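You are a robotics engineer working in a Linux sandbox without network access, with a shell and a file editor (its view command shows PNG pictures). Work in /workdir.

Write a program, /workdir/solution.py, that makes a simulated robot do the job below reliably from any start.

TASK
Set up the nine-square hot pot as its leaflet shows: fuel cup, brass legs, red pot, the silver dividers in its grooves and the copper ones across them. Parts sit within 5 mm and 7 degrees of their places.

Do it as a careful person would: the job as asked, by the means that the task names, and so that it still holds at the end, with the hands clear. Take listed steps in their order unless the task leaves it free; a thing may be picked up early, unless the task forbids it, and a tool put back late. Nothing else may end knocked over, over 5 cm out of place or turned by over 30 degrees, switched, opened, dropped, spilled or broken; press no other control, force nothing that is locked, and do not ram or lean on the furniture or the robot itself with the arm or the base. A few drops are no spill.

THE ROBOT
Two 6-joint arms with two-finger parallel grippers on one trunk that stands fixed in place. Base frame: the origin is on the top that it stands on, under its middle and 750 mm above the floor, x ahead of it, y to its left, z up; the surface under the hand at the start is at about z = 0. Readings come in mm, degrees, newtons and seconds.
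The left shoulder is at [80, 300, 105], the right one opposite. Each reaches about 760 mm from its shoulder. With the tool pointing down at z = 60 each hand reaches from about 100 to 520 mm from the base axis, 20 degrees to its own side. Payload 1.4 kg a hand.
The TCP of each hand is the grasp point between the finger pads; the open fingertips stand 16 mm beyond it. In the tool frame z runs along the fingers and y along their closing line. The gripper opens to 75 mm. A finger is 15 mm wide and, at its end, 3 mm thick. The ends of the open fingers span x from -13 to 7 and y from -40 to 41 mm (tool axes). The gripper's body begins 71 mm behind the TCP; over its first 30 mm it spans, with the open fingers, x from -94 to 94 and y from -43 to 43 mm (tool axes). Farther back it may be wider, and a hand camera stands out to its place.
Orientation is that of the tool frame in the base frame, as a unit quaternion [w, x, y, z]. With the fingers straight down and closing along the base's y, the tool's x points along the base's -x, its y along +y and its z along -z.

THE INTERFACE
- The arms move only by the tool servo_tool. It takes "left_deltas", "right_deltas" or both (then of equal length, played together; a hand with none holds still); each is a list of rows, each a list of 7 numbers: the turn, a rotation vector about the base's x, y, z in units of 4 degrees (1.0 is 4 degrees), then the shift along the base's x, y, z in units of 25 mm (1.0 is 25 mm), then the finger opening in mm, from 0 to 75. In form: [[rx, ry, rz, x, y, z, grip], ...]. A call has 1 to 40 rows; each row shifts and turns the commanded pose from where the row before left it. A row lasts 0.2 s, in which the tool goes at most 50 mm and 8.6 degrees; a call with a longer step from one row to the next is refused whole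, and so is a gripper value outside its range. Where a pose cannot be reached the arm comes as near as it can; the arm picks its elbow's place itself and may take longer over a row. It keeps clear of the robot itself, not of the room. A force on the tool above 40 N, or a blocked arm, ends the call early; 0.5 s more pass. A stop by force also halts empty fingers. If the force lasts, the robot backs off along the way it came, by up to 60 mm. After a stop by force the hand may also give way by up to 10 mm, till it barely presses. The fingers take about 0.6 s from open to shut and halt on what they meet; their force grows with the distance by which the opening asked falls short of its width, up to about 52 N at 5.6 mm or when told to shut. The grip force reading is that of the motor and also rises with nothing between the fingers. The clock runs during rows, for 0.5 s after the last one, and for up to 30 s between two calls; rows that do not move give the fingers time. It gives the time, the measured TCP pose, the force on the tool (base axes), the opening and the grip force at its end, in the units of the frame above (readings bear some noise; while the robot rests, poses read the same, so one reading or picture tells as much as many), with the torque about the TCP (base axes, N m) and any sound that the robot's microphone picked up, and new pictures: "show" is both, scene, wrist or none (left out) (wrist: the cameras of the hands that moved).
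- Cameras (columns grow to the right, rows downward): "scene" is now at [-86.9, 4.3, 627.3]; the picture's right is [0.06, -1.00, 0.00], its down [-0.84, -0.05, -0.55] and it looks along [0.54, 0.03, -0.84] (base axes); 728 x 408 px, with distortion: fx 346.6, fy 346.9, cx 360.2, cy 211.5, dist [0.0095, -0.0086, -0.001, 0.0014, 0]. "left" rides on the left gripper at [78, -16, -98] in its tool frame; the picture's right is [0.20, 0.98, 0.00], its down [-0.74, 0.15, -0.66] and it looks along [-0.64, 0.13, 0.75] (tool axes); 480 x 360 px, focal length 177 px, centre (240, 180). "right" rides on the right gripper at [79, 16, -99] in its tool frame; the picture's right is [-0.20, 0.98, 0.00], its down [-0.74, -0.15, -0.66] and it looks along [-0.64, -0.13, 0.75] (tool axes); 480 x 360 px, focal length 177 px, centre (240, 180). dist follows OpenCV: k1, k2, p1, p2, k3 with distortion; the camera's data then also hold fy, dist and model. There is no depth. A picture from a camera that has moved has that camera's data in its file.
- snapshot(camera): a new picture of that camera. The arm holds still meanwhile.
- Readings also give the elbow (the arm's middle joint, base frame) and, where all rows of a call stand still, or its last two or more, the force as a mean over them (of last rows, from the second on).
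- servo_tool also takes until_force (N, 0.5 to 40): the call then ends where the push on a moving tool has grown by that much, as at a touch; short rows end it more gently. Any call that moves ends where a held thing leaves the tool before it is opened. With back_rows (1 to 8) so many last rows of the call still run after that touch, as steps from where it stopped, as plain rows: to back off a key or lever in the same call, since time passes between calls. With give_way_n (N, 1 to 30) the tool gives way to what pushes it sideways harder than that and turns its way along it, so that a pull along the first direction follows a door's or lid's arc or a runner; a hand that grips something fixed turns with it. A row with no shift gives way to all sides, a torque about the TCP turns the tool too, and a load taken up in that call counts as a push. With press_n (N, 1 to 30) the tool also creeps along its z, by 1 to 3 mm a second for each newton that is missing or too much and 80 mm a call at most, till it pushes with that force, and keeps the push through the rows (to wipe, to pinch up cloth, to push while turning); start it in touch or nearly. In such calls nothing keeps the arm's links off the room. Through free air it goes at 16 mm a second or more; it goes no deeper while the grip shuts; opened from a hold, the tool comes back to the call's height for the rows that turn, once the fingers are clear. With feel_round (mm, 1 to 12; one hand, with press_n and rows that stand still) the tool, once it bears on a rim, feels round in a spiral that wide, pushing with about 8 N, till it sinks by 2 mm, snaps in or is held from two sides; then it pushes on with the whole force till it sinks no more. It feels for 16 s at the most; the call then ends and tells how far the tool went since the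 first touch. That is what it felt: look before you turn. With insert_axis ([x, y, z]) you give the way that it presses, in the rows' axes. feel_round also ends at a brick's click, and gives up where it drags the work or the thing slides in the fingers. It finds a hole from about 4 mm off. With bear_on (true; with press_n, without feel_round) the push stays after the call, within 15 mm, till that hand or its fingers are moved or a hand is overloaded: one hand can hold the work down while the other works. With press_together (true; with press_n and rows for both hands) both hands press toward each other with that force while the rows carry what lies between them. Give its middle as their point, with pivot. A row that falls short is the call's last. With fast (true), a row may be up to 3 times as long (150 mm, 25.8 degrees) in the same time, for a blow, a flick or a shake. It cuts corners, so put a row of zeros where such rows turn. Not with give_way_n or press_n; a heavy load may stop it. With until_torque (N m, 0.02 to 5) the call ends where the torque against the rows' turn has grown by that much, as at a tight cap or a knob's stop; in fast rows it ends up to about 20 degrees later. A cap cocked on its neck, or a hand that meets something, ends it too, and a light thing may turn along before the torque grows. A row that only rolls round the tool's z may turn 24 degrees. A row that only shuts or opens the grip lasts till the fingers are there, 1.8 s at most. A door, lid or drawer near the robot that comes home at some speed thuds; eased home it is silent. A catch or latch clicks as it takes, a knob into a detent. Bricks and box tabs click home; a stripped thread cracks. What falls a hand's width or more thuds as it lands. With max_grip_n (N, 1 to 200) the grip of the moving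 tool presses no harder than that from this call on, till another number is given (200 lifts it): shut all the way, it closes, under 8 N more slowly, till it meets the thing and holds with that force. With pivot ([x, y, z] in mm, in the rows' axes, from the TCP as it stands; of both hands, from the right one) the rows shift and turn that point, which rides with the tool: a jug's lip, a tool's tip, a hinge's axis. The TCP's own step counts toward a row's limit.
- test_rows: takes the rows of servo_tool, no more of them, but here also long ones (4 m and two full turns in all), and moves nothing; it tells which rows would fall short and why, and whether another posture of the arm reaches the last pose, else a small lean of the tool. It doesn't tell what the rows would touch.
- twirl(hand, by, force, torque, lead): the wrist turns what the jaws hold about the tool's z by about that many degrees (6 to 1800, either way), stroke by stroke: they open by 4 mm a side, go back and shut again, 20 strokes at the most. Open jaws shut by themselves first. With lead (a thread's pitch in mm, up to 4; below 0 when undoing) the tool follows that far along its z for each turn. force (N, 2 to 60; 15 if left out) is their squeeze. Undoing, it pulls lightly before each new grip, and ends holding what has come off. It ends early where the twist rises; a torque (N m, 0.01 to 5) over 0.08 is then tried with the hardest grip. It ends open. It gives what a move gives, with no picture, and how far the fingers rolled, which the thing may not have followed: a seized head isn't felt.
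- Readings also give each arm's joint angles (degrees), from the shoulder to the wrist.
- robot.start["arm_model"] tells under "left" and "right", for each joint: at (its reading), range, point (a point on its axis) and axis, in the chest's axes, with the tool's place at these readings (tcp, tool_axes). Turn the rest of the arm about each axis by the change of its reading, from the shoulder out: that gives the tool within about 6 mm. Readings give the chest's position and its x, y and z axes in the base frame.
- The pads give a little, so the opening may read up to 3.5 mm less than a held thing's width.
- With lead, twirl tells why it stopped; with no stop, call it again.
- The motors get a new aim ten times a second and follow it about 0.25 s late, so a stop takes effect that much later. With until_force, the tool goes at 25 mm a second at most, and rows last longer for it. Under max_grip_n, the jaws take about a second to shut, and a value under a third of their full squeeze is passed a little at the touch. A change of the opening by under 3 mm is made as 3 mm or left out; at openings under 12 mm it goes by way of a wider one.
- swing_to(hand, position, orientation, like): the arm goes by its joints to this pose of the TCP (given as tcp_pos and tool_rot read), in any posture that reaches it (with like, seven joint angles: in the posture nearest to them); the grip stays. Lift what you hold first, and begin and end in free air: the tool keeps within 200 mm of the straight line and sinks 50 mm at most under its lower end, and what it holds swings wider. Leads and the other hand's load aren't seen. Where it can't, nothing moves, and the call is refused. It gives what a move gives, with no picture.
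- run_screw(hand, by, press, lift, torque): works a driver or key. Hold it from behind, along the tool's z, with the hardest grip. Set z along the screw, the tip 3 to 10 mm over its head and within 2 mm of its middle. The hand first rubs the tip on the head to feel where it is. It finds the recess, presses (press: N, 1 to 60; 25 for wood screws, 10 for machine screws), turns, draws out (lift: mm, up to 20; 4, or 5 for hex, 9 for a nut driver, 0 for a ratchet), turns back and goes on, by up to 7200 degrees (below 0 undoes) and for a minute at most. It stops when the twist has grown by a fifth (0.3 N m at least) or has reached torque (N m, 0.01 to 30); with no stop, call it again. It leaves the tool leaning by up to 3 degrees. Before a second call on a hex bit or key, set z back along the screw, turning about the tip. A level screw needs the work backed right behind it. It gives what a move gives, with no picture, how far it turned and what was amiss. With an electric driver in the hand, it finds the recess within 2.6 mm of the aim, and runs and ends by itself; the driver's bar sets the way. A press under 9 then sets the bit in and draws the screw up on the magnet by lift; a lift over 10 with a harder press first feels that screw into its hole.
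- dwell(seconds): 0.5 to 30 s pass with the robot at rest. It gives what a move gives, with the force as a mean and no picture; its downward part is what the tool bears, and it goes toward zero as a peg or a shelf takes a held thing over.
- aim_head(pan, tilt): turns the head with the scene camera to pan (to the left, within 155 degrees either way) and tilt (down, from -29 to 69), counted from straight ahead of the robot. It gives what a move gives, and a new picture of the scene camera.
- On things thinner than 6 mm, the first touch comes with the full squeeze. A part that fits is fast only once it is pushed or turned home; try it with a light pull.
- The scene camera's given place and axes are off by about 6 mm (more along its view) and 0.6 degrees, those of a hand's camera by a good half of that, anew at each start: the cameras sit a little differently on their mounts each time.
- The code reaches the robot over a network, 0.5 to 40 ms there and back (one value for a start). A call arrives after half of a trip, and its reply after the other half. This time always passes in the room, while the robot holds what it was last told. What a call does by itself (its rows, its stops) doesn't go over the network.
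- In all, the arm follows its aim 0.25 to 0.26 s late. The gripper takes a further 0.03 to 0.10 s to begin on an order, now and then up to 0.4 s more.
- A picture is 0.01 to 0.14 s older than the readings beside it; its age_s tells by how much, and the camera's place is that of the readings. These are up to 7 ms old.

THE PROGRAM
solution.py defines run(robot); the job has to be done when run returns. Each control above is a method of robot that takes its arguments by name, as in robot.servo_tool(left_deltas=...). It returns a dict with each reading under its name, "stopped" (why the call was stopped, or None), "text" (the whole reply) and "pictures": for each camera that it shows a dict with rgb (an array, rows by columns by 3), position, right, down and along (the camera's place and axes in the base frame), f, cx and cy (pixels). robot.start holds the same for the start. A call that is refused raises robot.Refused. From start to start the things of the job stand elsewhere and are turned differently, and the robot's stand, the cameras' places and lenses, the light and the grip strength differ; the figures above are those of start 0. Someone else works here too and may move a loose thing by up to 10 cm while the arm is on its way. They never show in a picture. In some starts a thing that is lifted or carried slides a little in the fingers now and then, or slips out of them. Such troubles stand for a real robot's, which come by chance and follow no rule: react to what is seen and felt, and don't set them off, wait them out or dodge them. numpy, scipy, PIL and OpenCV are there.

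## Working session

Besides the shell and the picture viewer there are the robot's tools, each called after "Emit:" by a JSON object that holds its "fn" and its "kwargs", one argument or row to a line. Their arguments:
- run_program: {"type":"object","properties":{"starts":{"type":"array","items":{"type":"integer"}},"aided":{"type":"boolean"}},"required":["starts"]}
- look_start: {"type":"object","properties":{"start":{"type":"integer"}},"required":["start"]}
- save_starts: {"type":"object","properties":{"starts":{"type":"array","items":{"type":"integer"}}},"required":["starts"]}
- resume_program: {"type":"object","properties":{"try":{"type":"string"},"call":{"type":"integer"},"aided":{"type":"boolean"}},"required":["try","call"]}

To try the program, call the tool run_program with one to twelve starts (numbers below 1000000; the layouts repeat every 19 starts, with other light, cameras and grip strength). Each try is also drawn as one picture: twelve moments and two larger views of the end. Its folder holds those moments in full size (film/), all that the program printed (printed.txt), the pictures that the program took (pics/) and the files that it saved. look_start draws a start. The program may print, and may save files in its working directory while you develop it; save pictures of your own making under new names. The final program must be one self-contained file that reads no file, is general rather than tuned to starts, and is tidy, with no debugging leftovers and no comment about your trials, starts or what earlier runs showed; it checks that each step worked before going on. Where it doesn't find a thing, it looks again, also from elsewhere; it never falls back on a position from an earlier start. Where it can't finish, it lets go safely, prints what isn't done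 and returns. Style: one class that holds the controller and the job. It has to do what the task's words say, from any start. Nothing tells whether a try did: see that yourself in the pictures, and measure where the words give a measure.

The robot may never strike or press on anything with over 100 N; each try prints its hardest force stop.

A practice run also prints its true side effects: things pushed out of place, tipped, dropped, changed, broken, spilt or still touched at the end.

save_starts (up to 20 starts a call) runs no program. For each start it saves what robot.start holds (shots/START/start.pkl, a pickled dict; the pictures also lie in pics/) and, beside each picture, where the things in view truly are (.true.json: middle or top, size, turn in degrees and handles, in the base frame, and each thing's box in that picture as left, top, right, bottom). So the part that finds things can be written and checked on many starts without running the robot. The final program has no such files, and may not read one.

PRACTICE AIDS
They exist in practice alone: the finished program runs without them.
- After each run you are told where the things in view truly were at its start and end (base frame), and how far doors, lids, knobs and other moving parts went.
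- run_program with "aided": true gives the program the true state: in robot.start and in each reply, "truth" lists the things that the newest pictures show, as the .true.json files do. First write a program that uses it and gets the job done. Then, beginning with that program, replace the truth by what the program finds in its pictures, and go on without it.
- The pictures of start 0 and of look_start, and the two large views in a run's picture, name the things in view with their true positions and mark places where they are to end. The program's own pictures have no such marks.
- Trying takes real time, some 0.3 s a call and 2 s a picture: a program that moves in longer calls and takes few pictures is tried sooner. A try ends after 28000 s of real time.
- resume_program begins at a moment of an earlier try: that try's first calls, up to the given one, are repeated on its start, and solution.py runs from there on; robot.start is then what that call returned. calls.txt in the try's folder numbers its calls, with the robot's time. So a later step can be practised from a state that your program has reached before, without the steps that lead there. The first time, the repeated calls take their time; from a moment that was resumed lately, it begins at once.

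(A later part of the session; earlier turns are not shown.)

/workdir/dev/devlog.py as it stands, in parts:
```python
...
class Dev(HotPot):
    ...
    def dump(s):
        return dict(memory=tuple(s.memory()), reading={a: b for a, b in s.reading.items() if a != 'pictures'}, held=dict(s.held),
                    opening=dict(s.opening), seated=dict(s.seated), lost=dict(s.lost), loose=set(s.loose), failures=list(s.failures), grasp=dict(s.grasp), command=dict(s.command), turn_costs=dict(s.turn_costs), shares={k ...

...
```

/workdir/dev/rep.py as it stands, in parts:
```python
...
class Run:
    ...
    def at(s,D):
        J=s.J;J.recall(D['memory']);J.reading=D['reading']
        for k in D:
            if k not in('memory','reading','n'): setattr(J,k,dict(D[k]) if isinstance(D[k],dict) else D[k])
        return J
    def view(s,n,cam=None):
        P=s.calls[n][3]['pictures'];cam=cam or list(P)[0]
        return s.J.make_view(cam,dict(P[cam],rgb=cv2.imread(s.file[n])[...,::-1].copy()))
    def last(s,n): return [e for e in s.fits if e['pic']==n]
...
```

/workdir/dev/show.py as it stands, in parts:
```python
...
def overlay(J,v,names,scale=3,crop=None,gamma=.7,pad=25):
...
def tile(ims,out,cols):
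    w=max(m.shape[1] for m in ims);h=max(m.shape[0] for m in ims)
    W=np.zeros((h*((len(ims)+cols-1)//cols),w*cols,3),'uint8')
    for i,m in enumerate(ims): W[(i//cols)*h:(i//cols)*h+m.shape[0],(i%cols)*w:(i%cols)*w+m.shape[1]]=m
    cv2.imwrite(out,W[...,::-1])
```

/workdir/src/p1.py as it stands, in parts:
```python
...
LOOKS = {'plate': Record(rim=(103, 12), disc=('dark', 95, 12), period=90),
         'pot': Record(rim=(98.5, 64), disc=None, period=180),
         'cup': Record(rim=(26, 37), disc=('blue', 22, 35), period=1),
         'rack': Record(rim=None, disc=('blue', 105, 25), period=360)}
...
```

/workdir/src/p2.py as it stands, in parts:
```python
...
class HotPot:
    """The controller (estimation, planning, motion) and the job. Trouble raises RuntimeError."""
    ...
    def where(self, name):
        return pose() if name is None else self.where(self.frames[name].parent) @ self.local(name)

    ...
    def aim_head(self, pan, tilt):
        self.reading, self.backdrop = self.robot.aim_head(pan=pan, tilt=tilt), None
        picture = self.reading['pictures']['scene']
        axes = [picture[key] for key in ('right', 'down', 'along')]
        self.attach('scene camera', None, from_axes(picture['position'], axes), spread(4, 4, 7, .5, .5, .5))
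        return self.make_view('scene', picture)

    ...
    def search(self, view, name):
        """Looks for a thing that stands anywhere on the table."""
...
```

Emit:
{"fn": "run_program", "kwargs": {
  "starts": [1001,1002,1003,1004,1005,1006],
  "aided": true
}}

```text
start 1001: the program ran to its end; ended at 972 s after 320 calls; force stops 0; side effects: none; picture: runs/015_start1001/film.png
truly, at the start (base frame, mm): cast iron stove plate middle [339.0, -68.0, 14.0], turned -89.0 degrees; fuel cup middle [497.0, 65.0, 19.0], turned 90.0 degrees; brass stove leg middle [366.0, -367.0, 54.0], turned -99.0 degrees; brass stove leg middle [381.0, -276.0, 54.0], turned -99.0 degrees; brass stove leg middle [408.0, -374.0, 54.0], turned -99.0 degrees; brass stove leg middle [423.0, -283.0, 54.0], turned -99.0 degrees; red hot pot middle [373.0, 208.0, 32.0], turned -5.0 degrees; silver divider middle [230.0, -297.0, 34.0], turned -99.0 degrees; silver divider middle [265.0, -303.0, 34.0], turned -99.0 degrees; copper divider middle [299.0, -309.0, 34.0], turned -99.0 degrees; copper divider middle [334.0, -315.0, 34.0], turned -99.0 degrees; square dish middle [387.0, 378.0, 14.0], turned -84.0 degrees; blue drying rack middle [323.0, -313.0, 11.0], turned -99.0 degrees; small triangular dish middle [497.0, 430.0, 14.0], turned -82.0 degrees; small triangular dish middle [257.0, 392.0, 14.0], turned -170.0 degrees; end board middle [294.0, -545.0, 24.0], turned -90.0 degrees
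truly, at the end (base frame, mm): cast iron stove plate middle [339.0, -68.0, 14.0], turned -89.0 degrees; fuel cup middle [339.0, -68.0, 31.0], turned -11.0 degrees; brass stove leg middle [283.0, -14.0, 58.0], turned 136.0 degrees; brass stove leg middle [380.0, -278.0, 54.0], turned -104.0 degrees; brass stove leg middle [392.0, -12.0, 58.0], turned 46.0 degrees; brass stove leg middle [285.0, -124.0, 58.0], turned -134.0 degrees; red hot pot middle [373.0, 208.0, 32.0], turned -5.0 degrees; silver divider middle [227.0, -283.0, 34.0], turned -104.0 degrees; silver divider middle [262.0, -295.0, 34.0], turned -105.0 degrees; copper divider middle [296.0, -304.0, 34.0], turned -104.0 degrees; copper divider middle [330.0, -313.0, 34.0], turned -105.0 degrees; end board middle [294.0, -545.0, 24.0], turned -90.0 degrees; small triangular dish middle [257.0, 392.0, 14.0], turned -170.0 degrees; lacquer tray middle [317.0, 565.0, 9.0], turned -90.0 degrees; grooved side board middle [342.0, -595.0, 29.0], turned -90.0 degrees; square dish middle [387.0, 378.0, 14.0], turned -84.0 degrees
!! DROP cup [481.  51.  60.]
Trouble: a part has slipped out.
Trouble: the leg 2 is not between the fingers.
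!! found leg 2 at [ 413. -364.   56.] tilt 2 true [408.0, -374.0, 54.0] tilt 0  cpu 118
Trouble: the leg 1 is not between the fingers.
!! found leg 1 at [ 424. -277.   54.] tilt 4 true [422.0, -288.0, 54.0] tilt 0  cpu 90
!! DROP leg 1 [ 427. -271.  101.]
Trouble: a part has slipped out.
!! found leg 1 at [ 426. -272.   54.] tilt 2 true [423.0, -284.0, 54.0] tilt 0  cpu 60
Trouble: the rack is not where it was.
Trouble: the rack is not where it was.
Trouble: the rack is not where it was.
Trouble: the rack is not where it was.
Trouble: the rack is not where it was.
Trouble: the rack is not where it was.
Trouble: the rack is not where it was.
Trouble: the rack is not where it was.
Trouble: the rack is not where it was.
Trouble: the rack is not where it was.
Trouble: the rack is not where it was.
Trouble: the rack is not where it was.
Trouble: the rack is not where it was.
Trouble: the rack is not where it was.
Trouble: the rack is not where it was.
Trouble: the rack is not where it was.
Not in place: pot, silver 1, silver 2, copper 1, copper 2, leg 3
cpu 343.932021636 calls 320 t 972.4

start 1002: the program ran to its end; ended at 2745 s after 489 calls; force stops 0; side effects: none; picture: runs/015_start1002/film.png
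truly, at the start (base frame, mm): cast iron stove plate middle [226.0, 35.0, 14.0], turned -160.0 degrees; fuel cup middle [472.0, 119.0, 19.0], turned 60.0 degrees; brass stove leg middle [348.0, -284.0, 54.0], turned -99.0 degrees; brass stove leg middle [362.0, -193.0, 54.0], turned -99.0 degrees; brass stove leg middle [390.0, -290.0, 54.0], turned -99.0 degrees; brass stove leg middle [405.0, -200.0, 54.0], turned -99.0 degrees; red hot pot middle [344.0, 296.0, 32.0], turned 1.0 degrees; silver divider middle [212.0, -215.0, 34.0], turned -99.0 degrees; silver divider middle [246.0, -221.0, 34.0], turned -99.0 degrees; copper divider middle [281.0, -226.0, 34.0], turned -99.0 degrees; copper divider middle [316.0, -232.0, 34.0], turned -99.0 degrees; blue drying rack middle [305.0, -230.0, 11.0], turned -99.0 degrees; end board middle [294.0, -445.0, 24.0], turned -90.0 degrees; square dish middle [387.0, 478.0, 14.0], turned -84.0 degrees; grooved side board middle [390.0, -495.0, 29.0], turned -90.0 degrees; grooved side board middle [342.0, -495.0, 29.0], turned -90.0 degrees
truly, at the end (base frame, mm): cast iron stove plate middle [226.0, 35.0, 14.0], turned -160.0 degrees; brass stove leg middle [259.0, 105.0, 58.0], turned 65.0 degrees; brass stove leg middle [193.0, -35.0, 58.0], turned -116.0 degrees; brass stove leg middle [156.0, 68.0, 58.0], turned 155.0 degrees; red hot pot middle [225.0, 35.0, 120.0], turned -70.0 degrees; silver divider middle [255.0, 48.0, 118.0], turned -70.0 degrees; silver divider middle [248.0, -178.0, 24.0], turned -102.0 degrees; copper divider middle [279.0, -226.0, 34.0], turned -99.0 degrees; copper divider middle [312.0, -232.0, 34.0], turned -99.0 degrees; end board middle [294.0, -445.0, 24.0], turned -90.0 degrees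; small triangular dish middle [257.0, 492.0, 14.0], turned -170.0 degrees; grooved side board middle [342.0, -495.0, 29.0], turned -90.0 degrees; end board middle [294.0, -545.0, 24.0], turned -90.0 degrees; green drying rack middle [342.0, -495.0, 1.0], turned -90.0 degrees; grooved side board middle [390.0, -495.0, 29.0], turned -90.0 degrees; ribbed drain board middle [177.0, -500.0, -1.0], turned -86.0 degrees
180.   23.] tilt 90 true [248.0, -178.0, 24.0] tilt 90  cpu 82
Trouble: no hand can bring the silver to its place.
!! found silver 2 at [ 248. -179.   24.] tilt 90 true [248.0, -178.0, 24.0] tilt 90  cpu 88
Trouble: no hand can bring the silver to its place.
!! found silver 2 at [ 248. -179.   24.] tilt 89 true [248.0, -178.0, 24.0] tilt 90  cpu 84
Trouble: no hand can bring the silver to its place.
!! found silver 2 at [ 248. -179.   24.] tilt 90 true [248.0, -178.0, 24.0] tilt 90  cpu 88
Trouble: no hand can bring the silver to its place.
!! found silver 2 at [ 248. -179.   23.] tilt 90 true [248.0, -178.0, 24.0] tilt 90  cpu 88
Trouble: no hand can bring the silver to its place.
!! found silver 2 at [ 248. -179.   24.] tilt 89 true [248.0, -178.0, 24.0] tilt 90  cpu 86
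Trouble: no hand can bring the silver to its place.
!! found silver 2 at [ 248. -179.   23.] tilt 89 true [248.0, -178.0, 24.0] tilt 90  cpu 89
Trouble: no hand can bring the silver to its place.
!! found silver 2 at [ 248. -179.   23.] tilt 90 true [248.0, -178.0, 24.0] tilt 90  cpu 90
Trouble: no hand can bring the silver to its place.
!! found silver 2 at [ 248. -179.   23.] tilt 90 true [248.0, -178.0, 24.0] tilt 90  cpu 86
Trouble: no hand can bring the silver to its place.
!! found silver 2 at [ 248. -180.   23.] tilt 90 true [248.0, -178.0, 24.0] tilt 90  cpu 88
Trouble: no hand can bring the silver to its place.
!! found silver 2 at [ 248. -179.   23.] tilt 90 true [248.0, -178.0, 24.0] tilt 90  cpu 90
Trouble: no hand can bring the silver to its place.
!! found silver 2 at [ 248. -179.   23.] tilt 90 true [248.0, -178.0, 24.0] tilt 90  cpu 86
Trouble: no hand can bring the silver to its place.
!! found silver 2 at [ 248. -179.   24.] tilt 90 true [248.0, -178.0, 24.0] tilt 90  cpu 85
Trouble: no hand can bring the silver to its place.
!! found silver 2 at [ 248. -179.   23.] tilt 90 true [248.0, -178.0, 24.0] tilt 90  cpu 84
Trouble: no hand can bring the silver to its place.
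!! found silver 2 at [ 248. -179.   23.] tilt 90 true [248.0, -178.0, 24.0] tilt 90  cpu 87
Trouble: no hand can bring the silver to its place.
!! found silver 2 at [ 248. -179.   23.] tilt 90 true [248.0, -178.0, 24.0] tilt 90  cpu 88
Trouble: no hand can bring the silver to its place.
!! found silver 2 at [ 248. -180.   23.] tilt 90 true [248.0, -178.0, 24.0] tilt 90  cpu 84
Trouble: no hand can bring the silver to its place.
Not in place: silver 2, copper 1, copper 2
cpu 1890.462834942 calls 489 t 2745.2

start 1003: the program ran to its end; ended at 2178 s after 441 calls; force stops 0; side effects: none; picture: runs/015_start1003/film.png
truly, at the start (base frame, mm): cast iron stove plate middle [298.0, -29.0, 14.0], turned -103.0 degrees; fuel cup middle [483.0, 30.0, 19.0], turned 163.0 degrees; brass stove leg middle [426.0, -341.0, 54.0], turned -90.0 degrees; brass stove leg middle [426.0, -249.0, 54.0], turned -90.0 degrees; brass stove leg middle [469.0, -341.0, 54.0], turned -90.0 degrees; brass stove leg middle [469.0, -249.0, 54.0], turned -90.0 degrees; red hot pot middle [330.0, 259.0, 32.0], turned -5.0 degrees; silver divider middle [281.0, -295.0, 34.0], turned -90.0 degrees; silver divider middle [316.0, -295.0, 34.0], turned -90.0 degrees; copper divider middle [351.0, -295.0, 34.0], turned -90.0 degrees; copper divider middle [386.0, -295.0, 34.0], turned -90.0 degrees; blue drying rack middle [375.0, -295.0, 11.0], turned -90.0 degrees; square dish middle [387.0, 428.0, 14.0], turned -84.0 degrees; small triangular dish middle [497.0, 480.0, 14.0], turned -82.0 degrees; small triangular dish middle [257.0, 442.0, 14.0], turned -170.0 degrees; end board middle [294.0, -495.0, 24.0], turned -90.0 degrees
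truly, at the end (base frame, mm): cast iron stove plate middle [298.0, -29.0, 14.0], turned -103.0 degrees; fuel cup middle [299.0, -28.0, 31.0], turned -149.0 degrees; brass stove leg middle [363.0, 12.0, 58.0], turned 32.0 degrees; brass stove leg middle [261.0, -28.0, 46.0], turned 63.0 degrees; brass stove leg middle [257.0, 37.0, 58.0], turned 122.0 degrees; brass stove leg middle [232.0, -69.0, 58.0], turned -149.0 degrees; red hot pot middle [398.0, 217.0, 32.0], turned -6.0 degrees; silver divider middle [281.0, -295.0, 34.0], turned -90.0 degrees; silver divider middle [316.0, -295.0, 34.0], turned -90.0 degrees; copper divider middle [351.0, -295.0, 34.0], turned -90.0 degrees; copper divider middle [386.0, -295.0, 34.0], turned -90.0 degrees; end board middle [294.0, -495.0, 24.0], turned -90.0 degrees; small triangular dish middle [257.0, 442.0, 14.0], turned -170.0 degrees; grooved side board middle [342.0, -545.0, 29.0], turned -90.0 degrees; end board middle [294.0, -595.0, 24.0], turned -90.0 degrees; green drying rack middle [342.0, -545.0, 1.0], turned -90.0 degrees
ed short: stopped in row 9 (right hand): the held thing left the tool; the commanded pose is now the measured one.
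!! found leg 4 at [ 277. -181.   29.] tilt 77 true [276.0, -180.0, 30.0] tilt 78  cpu 64
Trouble: no hand can bring the leg to its place.
!! found leg 1 at [262. -29.  45.] tilt 68 true [261.0, -28.0, 46.0] tilt 68  cpu 60
Trouble: no hand can bring the leg to its place.
!! found leg 1 at [262. -29.  45.] tilt 67 true [261.0, -28.0, 46.0] tilt 68  cpu 62
Trouble: no hand can bring the leg to its place.
!! found leg 1 at [262. -29.  45.] tilt 67 true [261.0, -28.0, 46.0] tilt 68  cpu 64
Trouble: no hand can bring the leg to its place.
!! found leg 1 at [262. -29.  45.] tilt 68 true [261.0, -28.0, 46.0] tilt 68  cpu 60
Trouble: no hand can bring the leg to its place.
!! found leg 1 at [262. -29.  46.] tilt 68 true [261.0, -28.0, 46.0] tilt 68  cpu 62
Trouble: no hand can bring the leg to its place.
!! found leg 1 at [261. -29.  46.] tilt 68 true [261.0, -28.0, 46.0] tilt 68  cpu 64
Trouble: no hand can bring the leg to its place.
!! found leg 1 at [262. -29.  45.] tilt 67 true [261.0, -28.0, 46.0] tilt 68  cpu 62
Trouble: no hand can bring the leg to its place.
!! found leg 1 at [262. -29.  45.] tilt 67 true [261.0, -28.0, 46.0] tilt 68  cpu 62
Trouble: no hand can bring the leg to its place.
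!! found leg 1 at [262. -29.  45.] tilt 67 true [261.0, -28.0, 46.0] tilt 68  cpu 65
Trouble: no hand can bring the leg to its place.
!! found leg 1 at [262. -29.  45.] tilt 67 true [261.0, -28.0, 46.0] tilt 68  cpu 63
Trouble: no hand can bring the leg to its place.
!! found leg 1 at [262. -29.  45.] tilt 68 true [261.0, -28.0, 46.0] tilt 68  cpu 65
Trouble: no hand can bring the leg to its place.
!! found leg 1 at [262. -29.  45.] tilt 67 true [261.0, -28.0, 46.0] tilt 68  cpu 62
Trouble: no hand can bring the leg to its place.
!! found leg 1 at [261. -29.  45.] tilt 68 true [261.0, -28.0, 46.0] tilt 68  cpu 62
Trouble: no hand can bring the leg to its place.
!! found leg 1 at [261. -29.  45.] tilt 67 true [261.0, -28.0, 46.0] tilt 68  cpu 64
Trouble: no hand can bring the leg to its place.
!! found leg 1 at [262. -29.  45.] tilt 68 true [261.0, -28.0, 46.0] tilt 68  cpu 64
Trouble: no hand can bring the leg to its place.
!! found leg 1 at [261. -29.  46.] tilt 68 true [261.0, -28.0, 46.0] tilt 68  cpu 64
Trouble: no hand can bring the leg to its place.
Not in place: pot, silver 1, silver 2, copper 1, copper 2, leg 1
cpu 1326.369948076 calls 441 t 2177.7

start 1004: the program ran to its end; ended at 1458 s after 576 calls; force stops 0; side effects: none; picture: runs/015_start1004/film.png
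truly, at the start (base frame, mm): cast iron stove plate middle [256.0, 40.0, 14.0], turned 173.0 degrees; fuel cup middle [495.0, 188.0, 19.0], turned 92.0 degrees; brass stove leg middle [363.0, -288.0, 54.0], turned -93.0 degrees; brass stove leg middle [367.0, -196.0, 54.0], turned -93.0 degrees; brass stove leg middle [406.0, -290.0, 54.0], turned -93.0 degrees; brass stove leg middle [410.0, -198.0, 54.0], turned -93.0 degrees; red hot pot middle [307.0, 310.0, 32.0], turned -5.0 degrees; silver divider middle [220.0, -234.0, 34.0], turned -93.0 degrees; silver divider middle [255.0, -236.0, 34.0], turned -93.0 degrees; copper divider middle [290.0, -237.0, 34.0], turned -93.0 degrees; copper divider middle [325.0, -239.0, 34.0], turned -93.0 degrees; blue drying rack middle [314.0, -239.0, 11.0], turned -93.0 degrees; end board middle [294.0, -445.0, 24.0], turned -90.0 degrees; square dish middle [387.0, 478.0, 14.0], turned -84.0 degrees; grooved side board middle [390.0, -495.0, 29.0], turned -90.0 degrees; grooved side board middle [342.0, -495.0, 29.0], turned -90.0 degrees
truly, at the end (base frame, mm): cast iron stove plate middle [256.0, 40.0, 14.0], turned 173.0 degrees; brass stove leg middle [195.0, -7.0, 58.0], turned -142.0 degrees; brass stove leg middle [208.0, 102.0, 58.0], turned 128.0 degrees; red hot pot middle [254.0, 41.0, 120.0], turned -8.0 degrees; silver divider middle [258.0, 74.0, 118.0], turned -8.0 degrees; silver divider middle [249.0, 9.0, 118.0], turned -8.0 degrees; copper divider middle [221.0, 45.0, 118.0], turned 82.0 degrees; copper divider middle [286.0, 36.0, 118.0], turned -98.0 degrees; end board middle [294.0, -445.0, 24.0], turned -90.0 degrees; small triangular dish middle [257.0, 492.0, 14.0], turned -170.0 degrees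; grooved side board middle [342.0, -495.0, 29.0], turned -90.0 degrees; end board middle [294.0, -545.0, 24.0], turned -90.0 degrees; green drying rack middle [342.0, -495.0, 1.0], turned -90.0 degrees; grooved side board middle [390.0, -495.0, 29.0], turned -90.0 degrees; ribbed drain board middle [177.0, -500.0, -1.0], turned -86.0 degrees; square dish middle [387.0, 478.0, 14.0], turned -84.0 degrees
!! DROP leg 4 [230. -24.  91.]
Trouble: a part has slipped out.
!! found leg 4 at [232. -83.  34.] tilt 89 true [229.0, -81.0, 35.0] tilt 88  cpu 59
!! DROP leg 1 [209. -14.  94.]
Trouble: a part has slipped out.
!! found leg 1 at [211. -83.  12.] tilt 99 true [208.0, -81.0, 11.0] tilt 98  cpu 64
!! DROP leg 3 [ 410. -180.   64.]
Trouble: a part has slipped out.
!! found leg 3 at [ 476. -159.   13.] tilt 105 true [472.0, -158.0, 14.0] tilt 106  cpu 58
!! DROP copper 2 [ 330. -242.   68.]
Trouble: a part has slipped out.
!! found copper 2 at [ 331. -241.   34.] tilt 6 true [327.0, -239.0, 34.0] tilt 6  cpu 86
   #503 STOPPED stopped in row 13 (right hand): the held thing left the tool; the commanded pose is now the measured one
Trouble: the right arm stopped short: stopped in row 13 (right hand): the held thing left the tool; the commanded pose is now the measured one.
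!! found copper 1 at [ 257. -234.   23.] tilt 90 true [254.0, -231.0, 24.0] tilt 90  cpu 83
The hot pot is set up.
cpu 447.385906747 calls 576 t 1457.7

start 1005: the program ran to its end; ended at 3268 s after 485 calls; force stops 0; side effects: none; picture: runs/015_start1005/film.png
truly, at the start (base frame, mm): cast iron stove plate middle [239.0, 41.0, 14.0], turned 73.0 degrees; fuel cup middle [439.0, 116.0, 19.0], turned -77.0 degrees; brass stove leg middle [346.0, -284.0, 54.0], turned -91.0 degrees; brass stove leg middle [349.0, -192.0, 54.0], turned -91.0 degrees; brass stove leg middle [389.0, -285.0, 54.0], turned -91.0 degrees; brass stove leg middle [392.0, -193.0, 54.0], turned -91.0 degrees; red hot pot middle [320.0, 291.0, 32.0], turned -2.0 degrees; silver divider middle [203.0, -234.0, 34.0], turned -91.0 degrees; silver divider middle [238.0, -235.0, 34.0], turned -91.0 degrees; copper divider middle [273.0, -236.0, 34.0], turned -91.0 degrees; copper divider middle [308.0, -236.0, 34.0], turned -91.0 degrees; blue drying rack middle [297.0, -236.0, 11.0], turned -91.0 degrees; end board middle [294.0, -445.0, 24.0], turned -90.0 degrees; square dish middle [387.0, 478.0, 14.0], turned -84.0 degrees; grooved side board middle [390.0, -495.0, 29.0], turned -90.0 degrees; grooved side board middle [342.0, -495.0, 29.0], turned -90.0 degrees
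truly, at the end (base frame, mm): cast iron stove plate middle [239.0, 41.0, 14.0], turned 73.0 degrees; fuel cup middle [239.0, 42.0, 31.0], turned 140.0 degrees; brass stove leg middle [375.0, -203.0, 63.0], turned -94.0 degrees; brass stove leg middle [366.0, -181.0, 60.0], turned -96.0 degrees; brass stove leg middle [308.0, 78.0, 58.0], turned 28.0 degrees; brass stove leg middle [394.0, -205.0, 55.0], turned -94.0 degrees; red hot pot middle [320.0, 291.0, 32.0], turned -2.0 degrees; silver divider middle [197.0, -231.0, 34.0], turned -93.0 degrees; silver divider middle [234.0, -233.0, 34.0], turned -93.0 degrees; copper divider middle [269.0, -234.0, 34.0], turned -93.0 degrees; copper divider middle [304.0, -236.0, 34.0], turned -93.0 degrees; end board middle [294.0, -445.0, 24.0], turned -90.0 degrees; small triangular dish middle [257.0, 492.0, 14.0], turned -170.0 degrees; grooved side board middle [342.0, -495.0, 29.0], turned -90.0 degrees; end board middle [294.0, -545.0, 24.0], turned -90.0 degrees; green drying rack middle [342.0, -495.0, 1.0], turned -90.0 degrees
-203.   55.] tilt 13 true [394.0, -205.0, 55.0] tilt 14  cpu 62
Trouble: no hand can bring the leg to its place.
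!! found leg 2 at [ 369. -178.   59.] tilt 30 true [366.0, -181.0, 60.0] tilt 31  cpu 65
!! found leg 1 at [ 405. -202.   54.] tilt 14 true [394.0, -205.0, 55.0] tilt 14  cpu 61
Trouble: no hand can bring the leg to its place.
!! found leg 2 at [ 369. -178.   60.] tilt 30 true [366.0, -181.0, 60.0] tilt 31  cpu 62
!! found leg 1 at [ 404. -201.   55.] tilt 13 true [394.0, -205.0, 55.0] tilt 14  cpu 64
Trouble: no hand can bring the leg to its place.
!! found leg 2 at [ 369. -178.   60.] tilt 30 true [366.0, -181.0, 60.0] tilt 31  cpu 65
!! found leg 1 at [ 406. -201.   52.] tilt 16 true [394.0, -205.0, 55.0] tilt 14  cpu 63
Trouble: no hand can bring the leg to its place.
!! found leg 2 at [ 369. -178.   60.] tilt 30 true [366.0, -181.0, 60.0] tilt 31  cpu 62
!! found leg 1 at [ 405. -202.   55.] tilt 13 true [394.0, -205.0, 55.0] tilt 14  cpu 63
Trouble: no hand can bring the leg to its place.
!! found leg 2 at [ 369. -178.   59.] tilt 30 true [366.0, -181.0, 60.0] tilt 31  cpu 60
!! found leg 1 at [ 405. -204.   56.] tilt 11 true [394.0, -205.0, 55.0] tilt 14  cpu 60
Trouble: no hand can bring the leg to its place.
!! found leg 2 at [ 369. -178.   59.] tilt 30 true [366.0, -181.0, 60.0] tilt 31  cpu 63
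!! found leg 1 at [ 405. -200.   54.] tilt 16 true [394.0, -205.0, 55.0] tilt 14  cpu 61
Trouble: no hand can bring the leg to its place.
!! found leg 2 at [ 369. -178.   59.] tilt 30 true [366.0, -181.0, 60.0] tilt 31  cpu 63
!! found leg 1 at [ 405. -203.   54.] tilt 13 true [394.0, -205.0, 55.0] tilt 14  cpu 62
Trouble: no hand can bring the leg to its place.
!! found leg 2 at [ 369. -178.   59.] tilt 30 true [366.0, -181.0, 60.0] tilt 31  cpu 59
!! found leg 1 at [ 404. -202.   55.] tilt 13 true [394.0, -205.0, 55.0] tilt 14  cpu 63
Trouble: no hand can bring the leg to its place.
!! found leg 2 at [ 369. -178.   60.] tilt 30 true [366.0, -181.0, 60.0] tilt 31  cpu 63
!! found leg 1 at [ 404. -200.   53.] tilt 15 true [394.0, -205.0, 55.0] tilt 14  cpu 63
Trouble: no hand can bring the leg to its place.
!! found leg 2 at [ 369. -178.   60.] tilt 30 true [366.0, -181.0, 60.0] tilt 31  cpu 61
!! found leg 1 at [ 404. -200.   55.] tilt 15 true [394.0, -205.0, 55.0] tilt 14  cpu 59
Trouble: no hand can bring the leg to its place.
Not in place: pot, silver 1, silver 2, copper 1, copper 2, leg 1, leg 2, leg 3
cpu 2294.304542904 calls 485 t 3268.1

start 1006: the program ran to its end; ended at 2683 s after 508 calls; force stops 0; side effects: none; picture: runs/015_start1006/film.png
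truly, at the start (base frame, mm): cast iron stove plate middle [280.0, 31.0, 14.0], turned 158.0 degrees; fuel cup middle [481.0, 87.0, 19.0], turned 73.0 degrees; brass stove leg middle [431.0, -271.0, 54.0], turned -82.0 degrees; brass stove leg middle [419.0, -179.0, 54.0], turned -82.0 degrees; brass stove leg middle [473.0, -265.0, 54.0], turned -82.0 degrees; brass stove leg middle [461.0, -174.0, 54.0], turned -82.0 degrees; red hot pot middle [339.0, 317.0, 32.0], turned 2.0 degrees; silver divider middle [281.0, -244.0, 34.0], turned -82.0 degrees; silver divider middle [316.0, -239.0, 34.0], turned -82.0 degrees; copper divider middle [350.0, -235.0, 34.0], turned -82.0 degrees; copper divider middle [385.0, -230.0, 34.0], turned -82.0 degrees; blue drying rack middle [374.0, -232.0, 11.0], turned -82.0 degrees; end board middle [294.0, -445.0, 24.0], turned -90.0 degrees; square dish middle [387.0, 478.0, 14.0], turned -84.0 degrees; grooved side board middle [390.0, -495.0, 29.0], turned -90.0 degrees; grooved side board middle [342.0, -495.0, 29.0], turned -90.0 degrees
truly, at the end (base frame, mm): cast iron stove plate middle [280.0, 31.0, 14.0], turned 158.0 degrees; brass stove leg middle [209.0, 0.0, 58.0], turned -157.0 degrees; brass stove leg middle [250.0, 101.0, 58.0], turned 113.0 degrees; red hot pot middle [279.0, 31.0, 120.0], turned -22.0 degrees; silver divider middle [267.0, 0.0, 118.0], turned -22.0 degrees; silver divider middle [307.0, -228.0, 24.0], turned -83.0 degrees; copper divider middle [352.0, -235.0, 34.0], turned -82.0 degrees; copper divider middle [384.0, -231.0, 34.0], turned -82.0 degrees; end board middle [294.0, -445.0, 24.0], turned -90.0 degrees; grooved side board middle [342.0, -495.0, 29.0], turned -90.0 degrees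; small triangular dish middle [257.0, 492.0, 14.0], turned -170.0 degrees; end board middle [294.0, -545.0, 24.0], turned -90.0 degrees; green drying rack middle [342.0, -495.0, 1.0], turned -90.0 degrees; grooved side board middle [390.0, -495.0, 29.0], turned -90.0 degrees; ribbed drain board middle [177.0, -500.0, -1.0], turned -86.0 degrees; square dish middle [387.0, 478.0, 14.0], turned -84.0 degrees
35.   23.] tilt 100 true [307.0, -228.0, 24.0] tilt 90  cpu 82
Trouble: no hand can bring the silver to its place.
!! found silver 2 at [ 307. -235.   24.] tilt 92 true [307.0, -228.0, 24.0] tilt 90  cpu 85
Trouble: no hand can bring the silver to its place.
!! found silver 2 at [ 307. -235.   23.] tilt 93 true [307.0, -228.0, 24.0] tilt 90  cpu 85
Trouble: no hand can bring the silver to its place.
!! found silver 2 at [ 307. -235.   24.] tilt 93 true [307.0, -228.0, 24.0] tilt 90  cpu 84
Trouble: no hand can bring the silver to its place.
!! found silver 2 at [ 307. -235.   24.] tilt 93 true [307.0, -228.0, 24.0] tilt 90  cpu 88
Trouble: no hand can bring the silver to its place.
!! found silver 2 at [ 307. -235.   24.] tilt 93 true [307.0, -228.0, 24.0] tilt 90  cpu 84
Trouble: no hand can bring the silver to its place.
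!! found silver 2 at [ 307. -235.   24.] tilt 93 true [307.0, -228.0, 24.0] tilt 90  cpu 89
Trouble: no hand can bring the silver to its place.
!! found silver 2 at [ 307. -235.   24.] tilt 93 true [307.0, -228.0, 24.0] tilt 90  cpu 86
Trouble: no hand can bring the silver to its place.
!! found silver 2 at [ 307. -235.   24.] tilt 92 true [307.0, -228.0, 24.0] tilt 90  cpu 87
Trouble: no hand can bring the silver to its place.
!! found silver 2 at [ 307. -236.   24.] tilt 100 true [307.0, -228.0, 24.0] tilt 90  cpu 86
Trouble: no hand can bring the silver to its place.
!! found silver 2 at [ 307. -235.   24.] tilt 93 true [307.0, -228.0, 24.0] tilt 90  cpu 88
Trouble: no hand can bring the silver to its place.
!! found silver 2 at [ 306. -235.   24.] tilt 92 true [307.0, -228.0, 24.0] tilt 90  cpu 88
Trouble: no hand can bring the silver to its place.
!! found silver 2 at [ 306. -235.   24.] tilt 93 true [307.0, -228.0, 24.0] tilt 90  cpu 87
Trouble: no hand can bring the silver to its place.
!! found silver 2 at [ 307. -235.   24.] tilt 93 true [307.0, -228.0, 24.0] tilt 90  cpu 84
Trouble: no hand can bring the silver to its place.
!! found silver 2 at [ 307. -235.   24.] tilt 93 true [307.0, -228.0, 24.0] tilt 90  cpu 85
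Trouble: no hand can bring the silver to its place.
!! found silver 2 at [ 307. -235.   24.] tilt 92 true [307.0, -228.0, 24.0] tilt 90  cpu 85
Trouble: no hand can bring the silver to its place.
!! found silver 2 at [ 307. -235.   23.] tilt 92 true [307.0, -228.0, 24.0] tilt 90  cpu 87
Trouble: no hand can bring the silver to its place.
Not in place: silver 2, copper 1, copper 2
cpu 1815.24040022 calls 508 t 2682.5
```

```bash
cd /workdir; grep -v '^     #' runs/015_start1001/trace.txt | cut -c1-150 | head -64;  grep -A16 'take <leg 2' runs/015_start1001/trace.txt | head -20 | cut -c1-150
```

```text
#0 t=0 survey
#13 t=17 find ['plate', 'pot', 'cup', 'rack']
#31 t=65 review
#33 t=69 take <cup left>
#42 t=94 place <cup left>
!! DROP cup [481.  51.  60.]
#45 ! place: a part has slipped out
#45 t=102 recover
#46 t=106 lose cup
#46 t=106 review
#48 t=110 find []
#49 t=110 take <cup left>
#61 t=139 place <cup left>
#62 t=145 line_up <cup left>
#66 t=148 lower <cup left>
#74 t=160 release left
#77 t=164 review
#79 t=171 take <leg 2 right>
#89 t=187 lose leg 2
#89 ! take: the leg 2 is not between the fingers
#89 t=187 recover
#90 t=191 review
#92 t=194 hunt leg 2
     guess [ 345. -286.   55.] [0.78, 0.57, -0.27]
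     guess [ 346. -303.   57.] [0.73, 0.56, -0.39]
     guess [ 346. -283.   58.] [0.71, 0.5, -0.5]
     guess [ 358. -288.   53.] [0.56, 0.81, -0.19]
     guess [ 412. -364.   54.] [-0.0, -0.05, 1.0]
     guess [ 412. -364.   55.] [-0.01, -0.06, 1.0]
!! found leg 2 at [ 413. -364.   56.] tilt 2 true [408.0, -374.0, 54.0] tilt 0  cpu 118
#103 t=301 find []
#105 t=334 take <leg 2 right>
#115 t=347 place <leg 2 right>
#116 t=356 line_up <leg 2 right>
#121 t=360 lower <leg 2 right>
#128 t=371 release right
#131 t=375 review
#133 t=380 take <leg 4 right>
#143 t=395 place <leg 4 right>
#145 t=410 line_up <leg 4 right>
#151 t=415 lower <leg 4 right>
#158 t=426 release right
#161 t=430 review
#163 t=438 take <leg 1 right>
#173 t=457 lose leg 1
#173 ! take: the leg 1 is not between the fingers
#173 t=457 recover
#174 t=460 review
#176 t=466 hunt leg 1
     guess [ 285. -331.   62.] [-0.3, 0.7, 0.65]
     guess [ 406. -274.   58.] [0.02, -0.67, 0.74]
     guess [ 404. -270.   60.] [-0.05, -0.6, 0.8]
     guess [ 424. -277.   53.] [-0.01, -0.06, 1.0]
     guess [ 424. -277.   53.] [-0.02, -0.07, 1.0]
!! found leg 1 at [ 424. -277.   54.] tilt 4 true [422.0, -288.0, 54.0] tilt 0  cpu 90
#185 t=548 find []
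#187 t=577 take <leg 1 right>
#197 t=593 place <leg 1 right>
!! DROP leg 1 [ 427. -271.  101.]
#200 ! place: a part has slipped out
#200 t=599 recover
#201 t=602 lose leg 1
#201 t=602 review
#203 t=608 hunt leg 1
#79 t=171 take <leg 2 right>
     #81 r rack      share 0.68 surprise 0.96 evidence 98.68 moved [0.3 0.3 0. ] [0. 0. 0.]
     #81 r leg 2     share 0.53 surprise 1.86 evidence 1.39 moved [ 0.3  2.4 -0. ] [0.  0.3 0. ]
     #81 r leg 2     share 0.70 surprise 2.05 evidence 6.31 moved [ -7.6 -13.1   0. ] [-0.1 -0.8 -0.8]
     #83 r rack      share 0.67 surprise 1.51 evidence 86.79 moved [-0.2 -0.2 -0. ] [-0.  0. -0.]
     #83 r leg 2     share 0.68 surprise 1.57 evidence 5.51 moved [ 0.3  0.5 -0. ] [-0.1 -0.3 -0.1]
#89 t=187 lose leg 2
#89 ! take: the leg 2 is not between the fingers
#89 t=187 recover
#90 t=191 review
     #92 s plate     share 0.88 surprise 0.78 evidence 63.02 moved [ 0.1 -0.   0. ] [-0.  0.  0.]
     #92 s pot       share 0.86 surprise 0.52 evidence 46.84 moved [-0.1 -0.   0. ] [-0.  0.  0.]
     #92 s rack      share 0.66 surprise 0.26 evidence 76.50 moved [0. 0. 0.] [ 0.  0. -0.]
#92 t=194 hunt leg 2
     guess [ 345. -286.   55.] [0.78, 0.57, -0.27]
     #95 r plate     share 0.89 surprise 1.21 evidence 71.17 moved [-0.  0. -0.] [-0. -0.  0.]
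     #95 r pot       share 0.00 surprise 0.00 evidence 0.00 moved [0. 0. 0.] [0. 0. 0.]
--
#105 t=334 take <leg 2 right>
     #107 r leg 2     share 0.94 surprise 1.73 evidence 19.33 moved [ 1.1 -0.9 -0.4] [-1.  -0.9 -0.3]
```

```bash
cd /workdir; grep ' rack ' runs/015_start1001/trace.txt | cut -c1-130 | head -24; python - <<'E'
import sys; sys.path.insert(0,'/workdir/dev')
from rep import *
R=Run('015_start1001');ims=[]
for n in (79,81):
    E=R.last(n);J=R.at(E[-1]['after']);print(n,J.where('rack')[:3,3],math.degrees(math.atan2(*J.where('rack')[[1,0],0])))
    ims.append(overlay(J,R.view(n),['rack'],4 if n==79 else 2,'auto'))
tile(ims,'/workdir/dev/a.png',2)
E
```

```text
     #14 s rack      share 0.64 surprise 0.23 evidence 75.85 moved [-0.3 -1.3  0. ] [0.  0.  0.7]
     #16 r rack      share 0.67 surprise 3.18 evidence 28.29 moved [ 0.7 -0.2 -0. ] [-0.   0.   0.5]
     #18 r rack      share 0.09 surprise 0.31 evidence -2.79 moved [0.  0.2 0. ] [ 0.  0. -0.]
     #20 r rack      share 0.66 surprise 2.17 evidence 70.46 moved [-0.3 -0.6  0. ] [-0.   0.   0.1]
     #22 r rack      share 0.76 surprise 1.62 evidence 109.65 moved [ 0.3  2.3 -0. ] [-0. -0. -0.]
     #25 l rack      share 0.63 surprise 1.18 evidence 53.03 moved [-0.   0.1  0. ] [ 0. -0.  0.]
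     #27 l rack      share 0.54 surprise 1.86 evidence 9.59 moved [-0.2  0.1 -0. ] [-0.  0.  0.]
     #29 l rack      share 0.75 surprise 1.02 evidence 32.05 moved [-0.   0.1  0. ] [0. 0. 0.]
     #31 l rack      share 0.75 surprise 0.46 evidence 4.47 moved [-0.  0. -0.] [-0.  0.  0.]
     #33 s rack      share 0.65 surprise 0.25 evidence 74.66 moved [-0.  0.  0.] [ 0.  0. -0.]
     #48 s rack      share 0.64 surprise 0.29 evidence 74.48 moved [0. 0. 0.] [ 0.  0. -0.]
     #79 s rack      share 0.67 surprise 0.31 evidence 77.47 moved [0. 0. 0.] [ 0.  0. -0.]
     #81 r rack      share 0.68 surprise 0.96 evidence 98.68 moved [0.3 0.3 0. ] [0. 0. 0.]
     #83 r rack      share 0.67 surprise 1.51 evidence 86.79 moved [-0.2 -0.2 -0. ] [-0.  0. -0.]
     #92 s rack      share 0.66 surprise 0.26 evidence 76.50 moved [0. 0. 0.] [ 0.  0. -0.]
     #95 r rack      share 0.77 surprise 1.06 evidence 102.39 moved [ 0.  -0.1 -0. ] [-0. -0.  0.]
     #97 r rack      share 0.65 surprise 1.18 evidence 96.74 moved [0. 0. 0.] [ 0. -0.  0.]
     #99 r rack      share 0.64 surprise 0.53 evidence 113.07 moved [ 0. -0. -0.] [-0. -0.  0.]
     #101 r rack      share 0.75 surprise 0.54 evidence 88.58 moved [-0. -0. -0.] [-0. -0.  0.]
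     #103 r rack      share 0.56 surprise 2.12 evidence 17.26 moved [-0. -0. -0.] [-0.  0.  0.]
     #133 s rack      share 0.67 surprise 0.35 evidence 76.93 moved [ 0.  0. -0.] [ 0.  0. -0.]
     #135 r rack      share 0.60 surprise 0.44 evidence 69.54 moved [-0.  0.  0.] [0. 0. 0.]
     #137 r rack      share 0.61 surprise 1.50 evidence 74.34 moved [ 0. -0. -0.] [-0. -0. -0.]
     #163 s rack      share 0.65 surprise 0.43 evidence 73.99 moved [-0.2  0.3 -0. ] [ 0.  0. -0.]
79 [ 292.6 -303.7    0. ] -98.78125953841409
81 [ 292.9 -303.4    0. ] -98.7569565328837
```

View /workdir/dev/a.png

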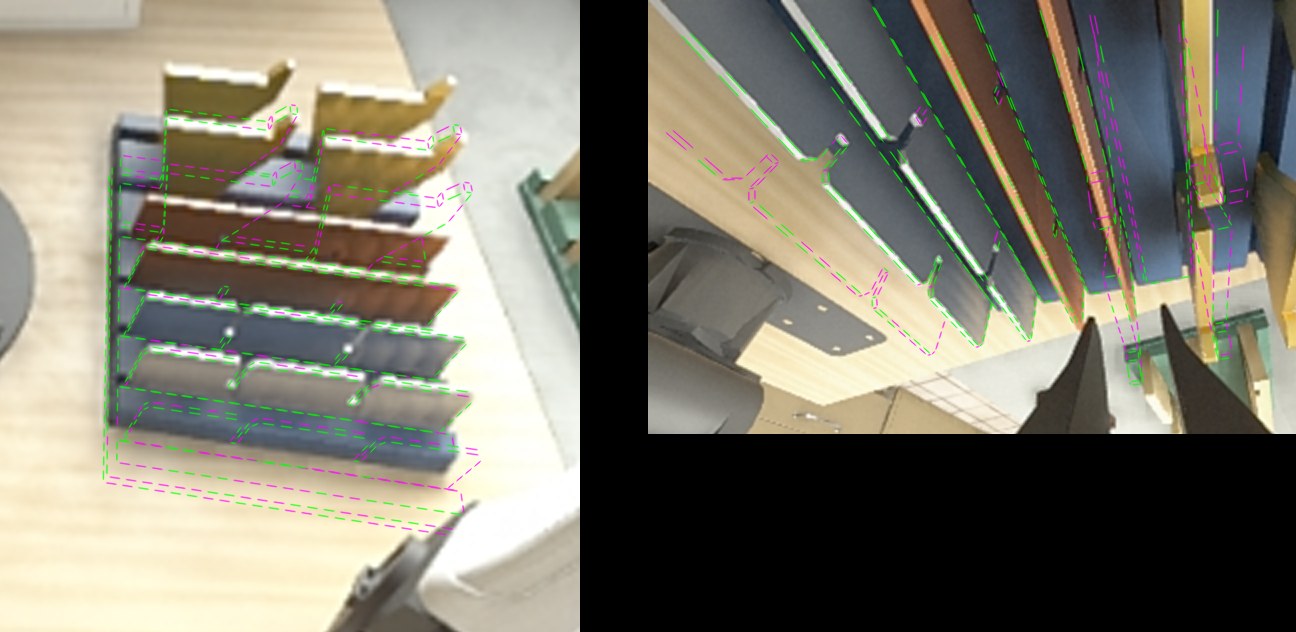

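```bash
cd /workdir; ls shots | wc -l; ls shots | tr '\n' ' ' | cut -c1-400; ls shots/$(ls shots | head -1) shots/$(ls shots | head -1)/pics; ls dev; python -c "
import json;print(json.dumps(json.load(open('shots/1/pics/000_scene.true.json')))[:700])"
```

```text
19
0 1 10 11 12 13 14 15 16 17 18 2 3 4 5 6 7 8 9 
shots/0:
pics
start.pkl

shots/0/pics:
000_left.json
000_left.png
000_left.true.json
000_right.json
000_right.png
000_right.true.json
000_scene.json
000_scene.png
000_scene.true.json
a.png
b.png
base.py
bias.py
cal17.py
col.pkl
d1.py
d2.py
d3.py
d4.py
devlog.py
e2.py
e3.py
e_10.py
e_11.py
e_12.py
e_3.py
e_4.py
e_5.py
e_6.py
e_7.py
e_8.py
e_9.py
e_hunt.py
e_hunt2.py
ed.py
fake.py
hcase.py
heldhyp.py
heldrep.py
hev.py
hyp1.pkl
hyp2.pkl
hypmetric.py
hypshow.py
hypstat.py
kin0.py
lay.py
lowers.py
mk.py
models.py
mont.py
o1.txt
o2.txt
odd.py
plateposes.pkl
q.py
rackfit.pkl
rep.py
s1.py
s2.py
show.py
sim.py
simall.sh
slides.py
slides2.py
slips.py
t1.py
t10.py
t11.py
t12.py
t13.py
t2.py
t3.py
t4.py
t5.py
t6.py
t7.py
t8.py
t9.py
tab.py
vis.py
vstat.py
x_drop.py
{"time_s": 0.0, "things": [{"name": "cast iron stove plate", "centre": [413.0, 10.0, 14.0], "size": [206.0, 206.0, 27.0], "yaw": -7.0, "tilt": 0, "foot_top_z": [0.0, 27.0], "box": [363, 153, 440, 216]}, {"name": "fuel cup", "centre": [497.0, 165.0, 19.0], "size": [56.0, 56.0, 38.0], "yaw": 90.0, "tilt": 0, "foot_top_z": [0.0, 38.0], "box": [342, 137, 361, 160]}, {"name": "brass stove leg", "centre": [361.0, -272.0, 54.0], "size": [70.0, 7.0, 92.0], "yaw": -90.0, "tilt": 0, "foot_top_z": [8.0, 100.0], "box": [504, 194, 546, 216]}, {"name": "brass stove leg", "centre": [362.0, -180.0, 54.0], "size": [70.0, 7.0, 92.0], "yaw": -90.0, "tilt": 0, "foot_top_z": [8.0, 100.0], "box": [465, 189, 503, 
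```

Emit:
{"fn": "save_starts", "kwargs": {
  "starts": [2000,2001,2002,2003,2004,2005,2006,2007,2008,2009,2010,2011,2012,2013,2014,2015,2016,2017,2018,2019]
}}

```text
shots/2000: start.pkl, pics/000_scene.true.json, pics/000_right.true.json, pics/000_left.true.json
shots/2001: start.pkl, pics/000_scene.true.json, pics/000_right.true.json, pics/000_left.true.json
shots/2002: start.pkl, pics/000_scene.true.json, pics/000_right.true.json, pics/000_left.true.json
shots/2003: start.pkl, pics/000_scene.true.json, pics/000_right.true.json, pics/000_left.true.json
shots/2004: start.pkl, pics/000_scene.true.json, pics/000_right.true.json, pics/000_left.true.json
shots/2005: start.pkl, pics/000_scene.true.json, pics/000_right.true.json, pics/000_left.true.json
shots/2006: start.pkl, pics/000_scene.true.json, pics/000_right.true.json, pics/000_left.true.json
shots/2007: start.pkl, pics/000_scene.true.json, pics/000_right.true.json, pics/000_left.true.json
shots/2008: start.pkl, pics/000_scene.true.json, pics/000_right.true.json, pics/000_left.true.json
shots/2009: start.pkl, pics/000_scene.true.json, pics/000_right.true.json, pics/000_left.true.json
shots/2010: start.pkl, pics/000_scene.true.json, pics/000_right.true.json, pics/000_left.true.json
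shots/2011: start.pkl, pics/000_scene.true.json, pics/000_right.true.json, pics/000_left.true.json
shots/2012: start.pkl, pics/000_scene.true.json, pics/000_right.true.json, pics/000_left.true.json
shots/2013: start.pkl, pics/000_scene.true.json, pics/000_right.true.json, pics/000_left.true.json
shots/2014: start.pkl, pics/000_scene.true.json, pics/000_right.true.json, pics/000_left.true.json
shots/2015: start.pkl, pics/000_scene.true.json, pics/000_right.true.json, pics/000_left.true.json
shots/2016: start.pkl, pics/000_scene.true.json, pics/000_right.true.json, pics/000_left.true.json
shots/2017: start.pkl, pics/000_scene.true.json, pics/000_right.true.json, pics/000_left.true.json
shots/2018: start.pkl, pics/000_scene.true.json, pics/000_right.true.json, pics/000_left.true.json
shots/2019: start.pkl, pics/000_scene.true.json, pics/000_right.true.json, pics/000_left.true.json
```

```bash
cd /workdir; cat > dev/findev.py <<'E'
# evaluates search on the survey picture of all runs, also with spoiled pictures
import sys,glob,time,re; sys.path.insert(0,'/workdir/dev')
from rep import *
TR={}
for s in range(19):
    t=json.load(open(f'/workdir/shots/{s}/pics/000_scene.true.json'))['things']
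    TR[s]={k:next(((x['centre'],x['yaw']) for x in t if n in x['name']),None) for k,n in dict(plate='stove plate',pot='hot pot',cup='fuel cup',rack='blue drying').items()}
CACHE='/workdir/dev/findcases.pkl'
C=pickle.load(open(CACHE,'rb')) if os.path.exists(CACHE) else {}
for d in sorted(glob.glob('/workdir/runs/01*')):
    k=d.split('/')[-1]
    if k in C or not os.path.exists(d+'/log.pkl'): continue
    R=Run(d);e=next(e for e in R.log if e['kind']=='find');f=next(f for f in R.fits if f['camera']=='scene')
    P=R.calls[f['pic']][3]['pictures']['scene']
    C[k]=dict(reading=f['before']['reading'],pic=dict(P,rgb=cv2.imread(R.file[f['pic']])[...,::-1].copy()))
    pickle.dump(C,open(CACHE,'wb'))
def spoil(rgb,mode):
    x=rgb/255.
    if mode==1: x=np.minimum(x*1.25+.04,1)
    if mode==2: x=cv2.GaussianBlur(x*[1.08,1,.9],(0,0),.8)
    if mode==3: x=x*.6+np.random.default_rng(0).normal(size=x.shape)*.012
    return (np.clip(x,0,1)*255).astype('uint8')
if __name__=='__main__':
  names=sys.argv[1].split(',');modes=[int(m) for m in sys.argv[2]];part=int(sys.argv[3]);sh=[];t0=time.process_time();N=0
  for k in list(C)[part::2]:
    c=C[k];T=TR[int(k.split('start')[1])%19]
    for m in modes:
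        rb=Record(start=c['reading'],Refused=KeyError,aim_head=lambda pan,tilt:dict(c['reading'],pictures=dict(scene=dict(c['pic'],rgb=spoil(c['pic']['rgb'],m)))))
        J=HotPot(rb);v=J.aim_head(0,58)
        for n in names:
            ok=J.search(v,n);N+=1
            if not T[n]: continue
            W=J.where(n);e=np.linalg.norm(W[:2,3]-T[n][0][:2]);p=LOOKS[n].period;a=(math.degrees(math.atan2(W[1,0],W[0,0]))-T[n][1]+p/2)%p-p/2
            if not ok or e>19 or abs(a)>4: print(k,m,n,'ok' if ok else 'NONE',f'{e:.0f} {a:.0f} share {J.shares["scene"][-1]:.2f}',flush=True)
            else: sh.append(J.shares['scene'][-1])
  print(N,np.percentile(sh,[0,5,50,100]).round(2).tolist(),(time.process_time()-t0)/N)
E
python -c "
import sys;sys.path.insert(0,'dev');import findev;print(len(findev.C))"; (timeout 500 python dev/findev.py rack 0123 0 & timeout 500 python dev/findev.py rack 0123 1; wait)
```

```text
51
010_start11 2 rack ok 47 -0 share 0.61
010_start12 0 rack NONE 417 82 share 0.88
010_start15 1 rack ok 40 0 share 0.63
010_start12 1 rack ok 34 -2 share 0.62
010_start12 2 rack NONE 417 82 share 0.88
010_start15 3 rack ok 36 -0 share 0.66
010_start12 3 rack ok 34 -2 share 0.62
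010_start17 1 rack ok 11 180 share 0.70
010_start16 2 rack NONE 395 93 share 0.88
010_start3 2 rack NONE 422 88 share 0.88
010_start4 2 rack NONE 404 93 share 0.88
011_start3 0 rack NONE 422 88 share 0.88
011_start3 2 rack NONE 422 88 share 0.88
011_start0 2 rack NONE 456 89 share 0.88
011_start3 3 rack NONE 422 88 share 0.88
012_start19 0 rack NONE 456 89 share 0.88
012_start19 1 rack NONE 456 89 share 0.88
012_start19 2 rack NONE 456 89 share 0.88
012_start19 3 rack NONE 456 89 share 0.88
012_start23 2 rack NONE 404 93 share 0.88
012_start24 2 rack NONE 391 74 share 0.88
013_start23 2 rack NONE 404 93 share 0.88
013_start30 0 rack NONE 439 93 share 0.88
013_start30 2 rack NONE 439 93 share 0.88
013_start29 2 rack NONE 340 98 share 0.88
013_start32 2 rack ok 48 -1 share 0.61
013_start33 2 rack NONE 382 99 share 0.88
013_start36 2 rack NONE 379 91 share 0.88
014_start24 2 rack NONE 391 74 share 0.88
014_start39 2 rack NONE 383 90 share 0.88
014_start42 2 rack NONE 404 93 share 0.88
014_start41 2 rack NONE 422 88 share 0.88
014_start42 3 rack NONE 404 93 share 0.88
015_start1001 0 rack ok 29 -2 share 0.65
015_start1001 2 rack NONE 450 99 share 0.88
014_start43 2 rack NONE 391 74 share 0.88
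015_start1002 2 rack NONE 382 99 share 0.88
015_start1005 3 rack NONE 379 91 share 0.88
100 [0.68, 0.75, 0.85, 0.94] 1.90355729968
015_start1006 2 rack NONE 440 82 share 0.88
104 [0.71, 0.79, 0.86, 0.94] 1.9255669312884616
```

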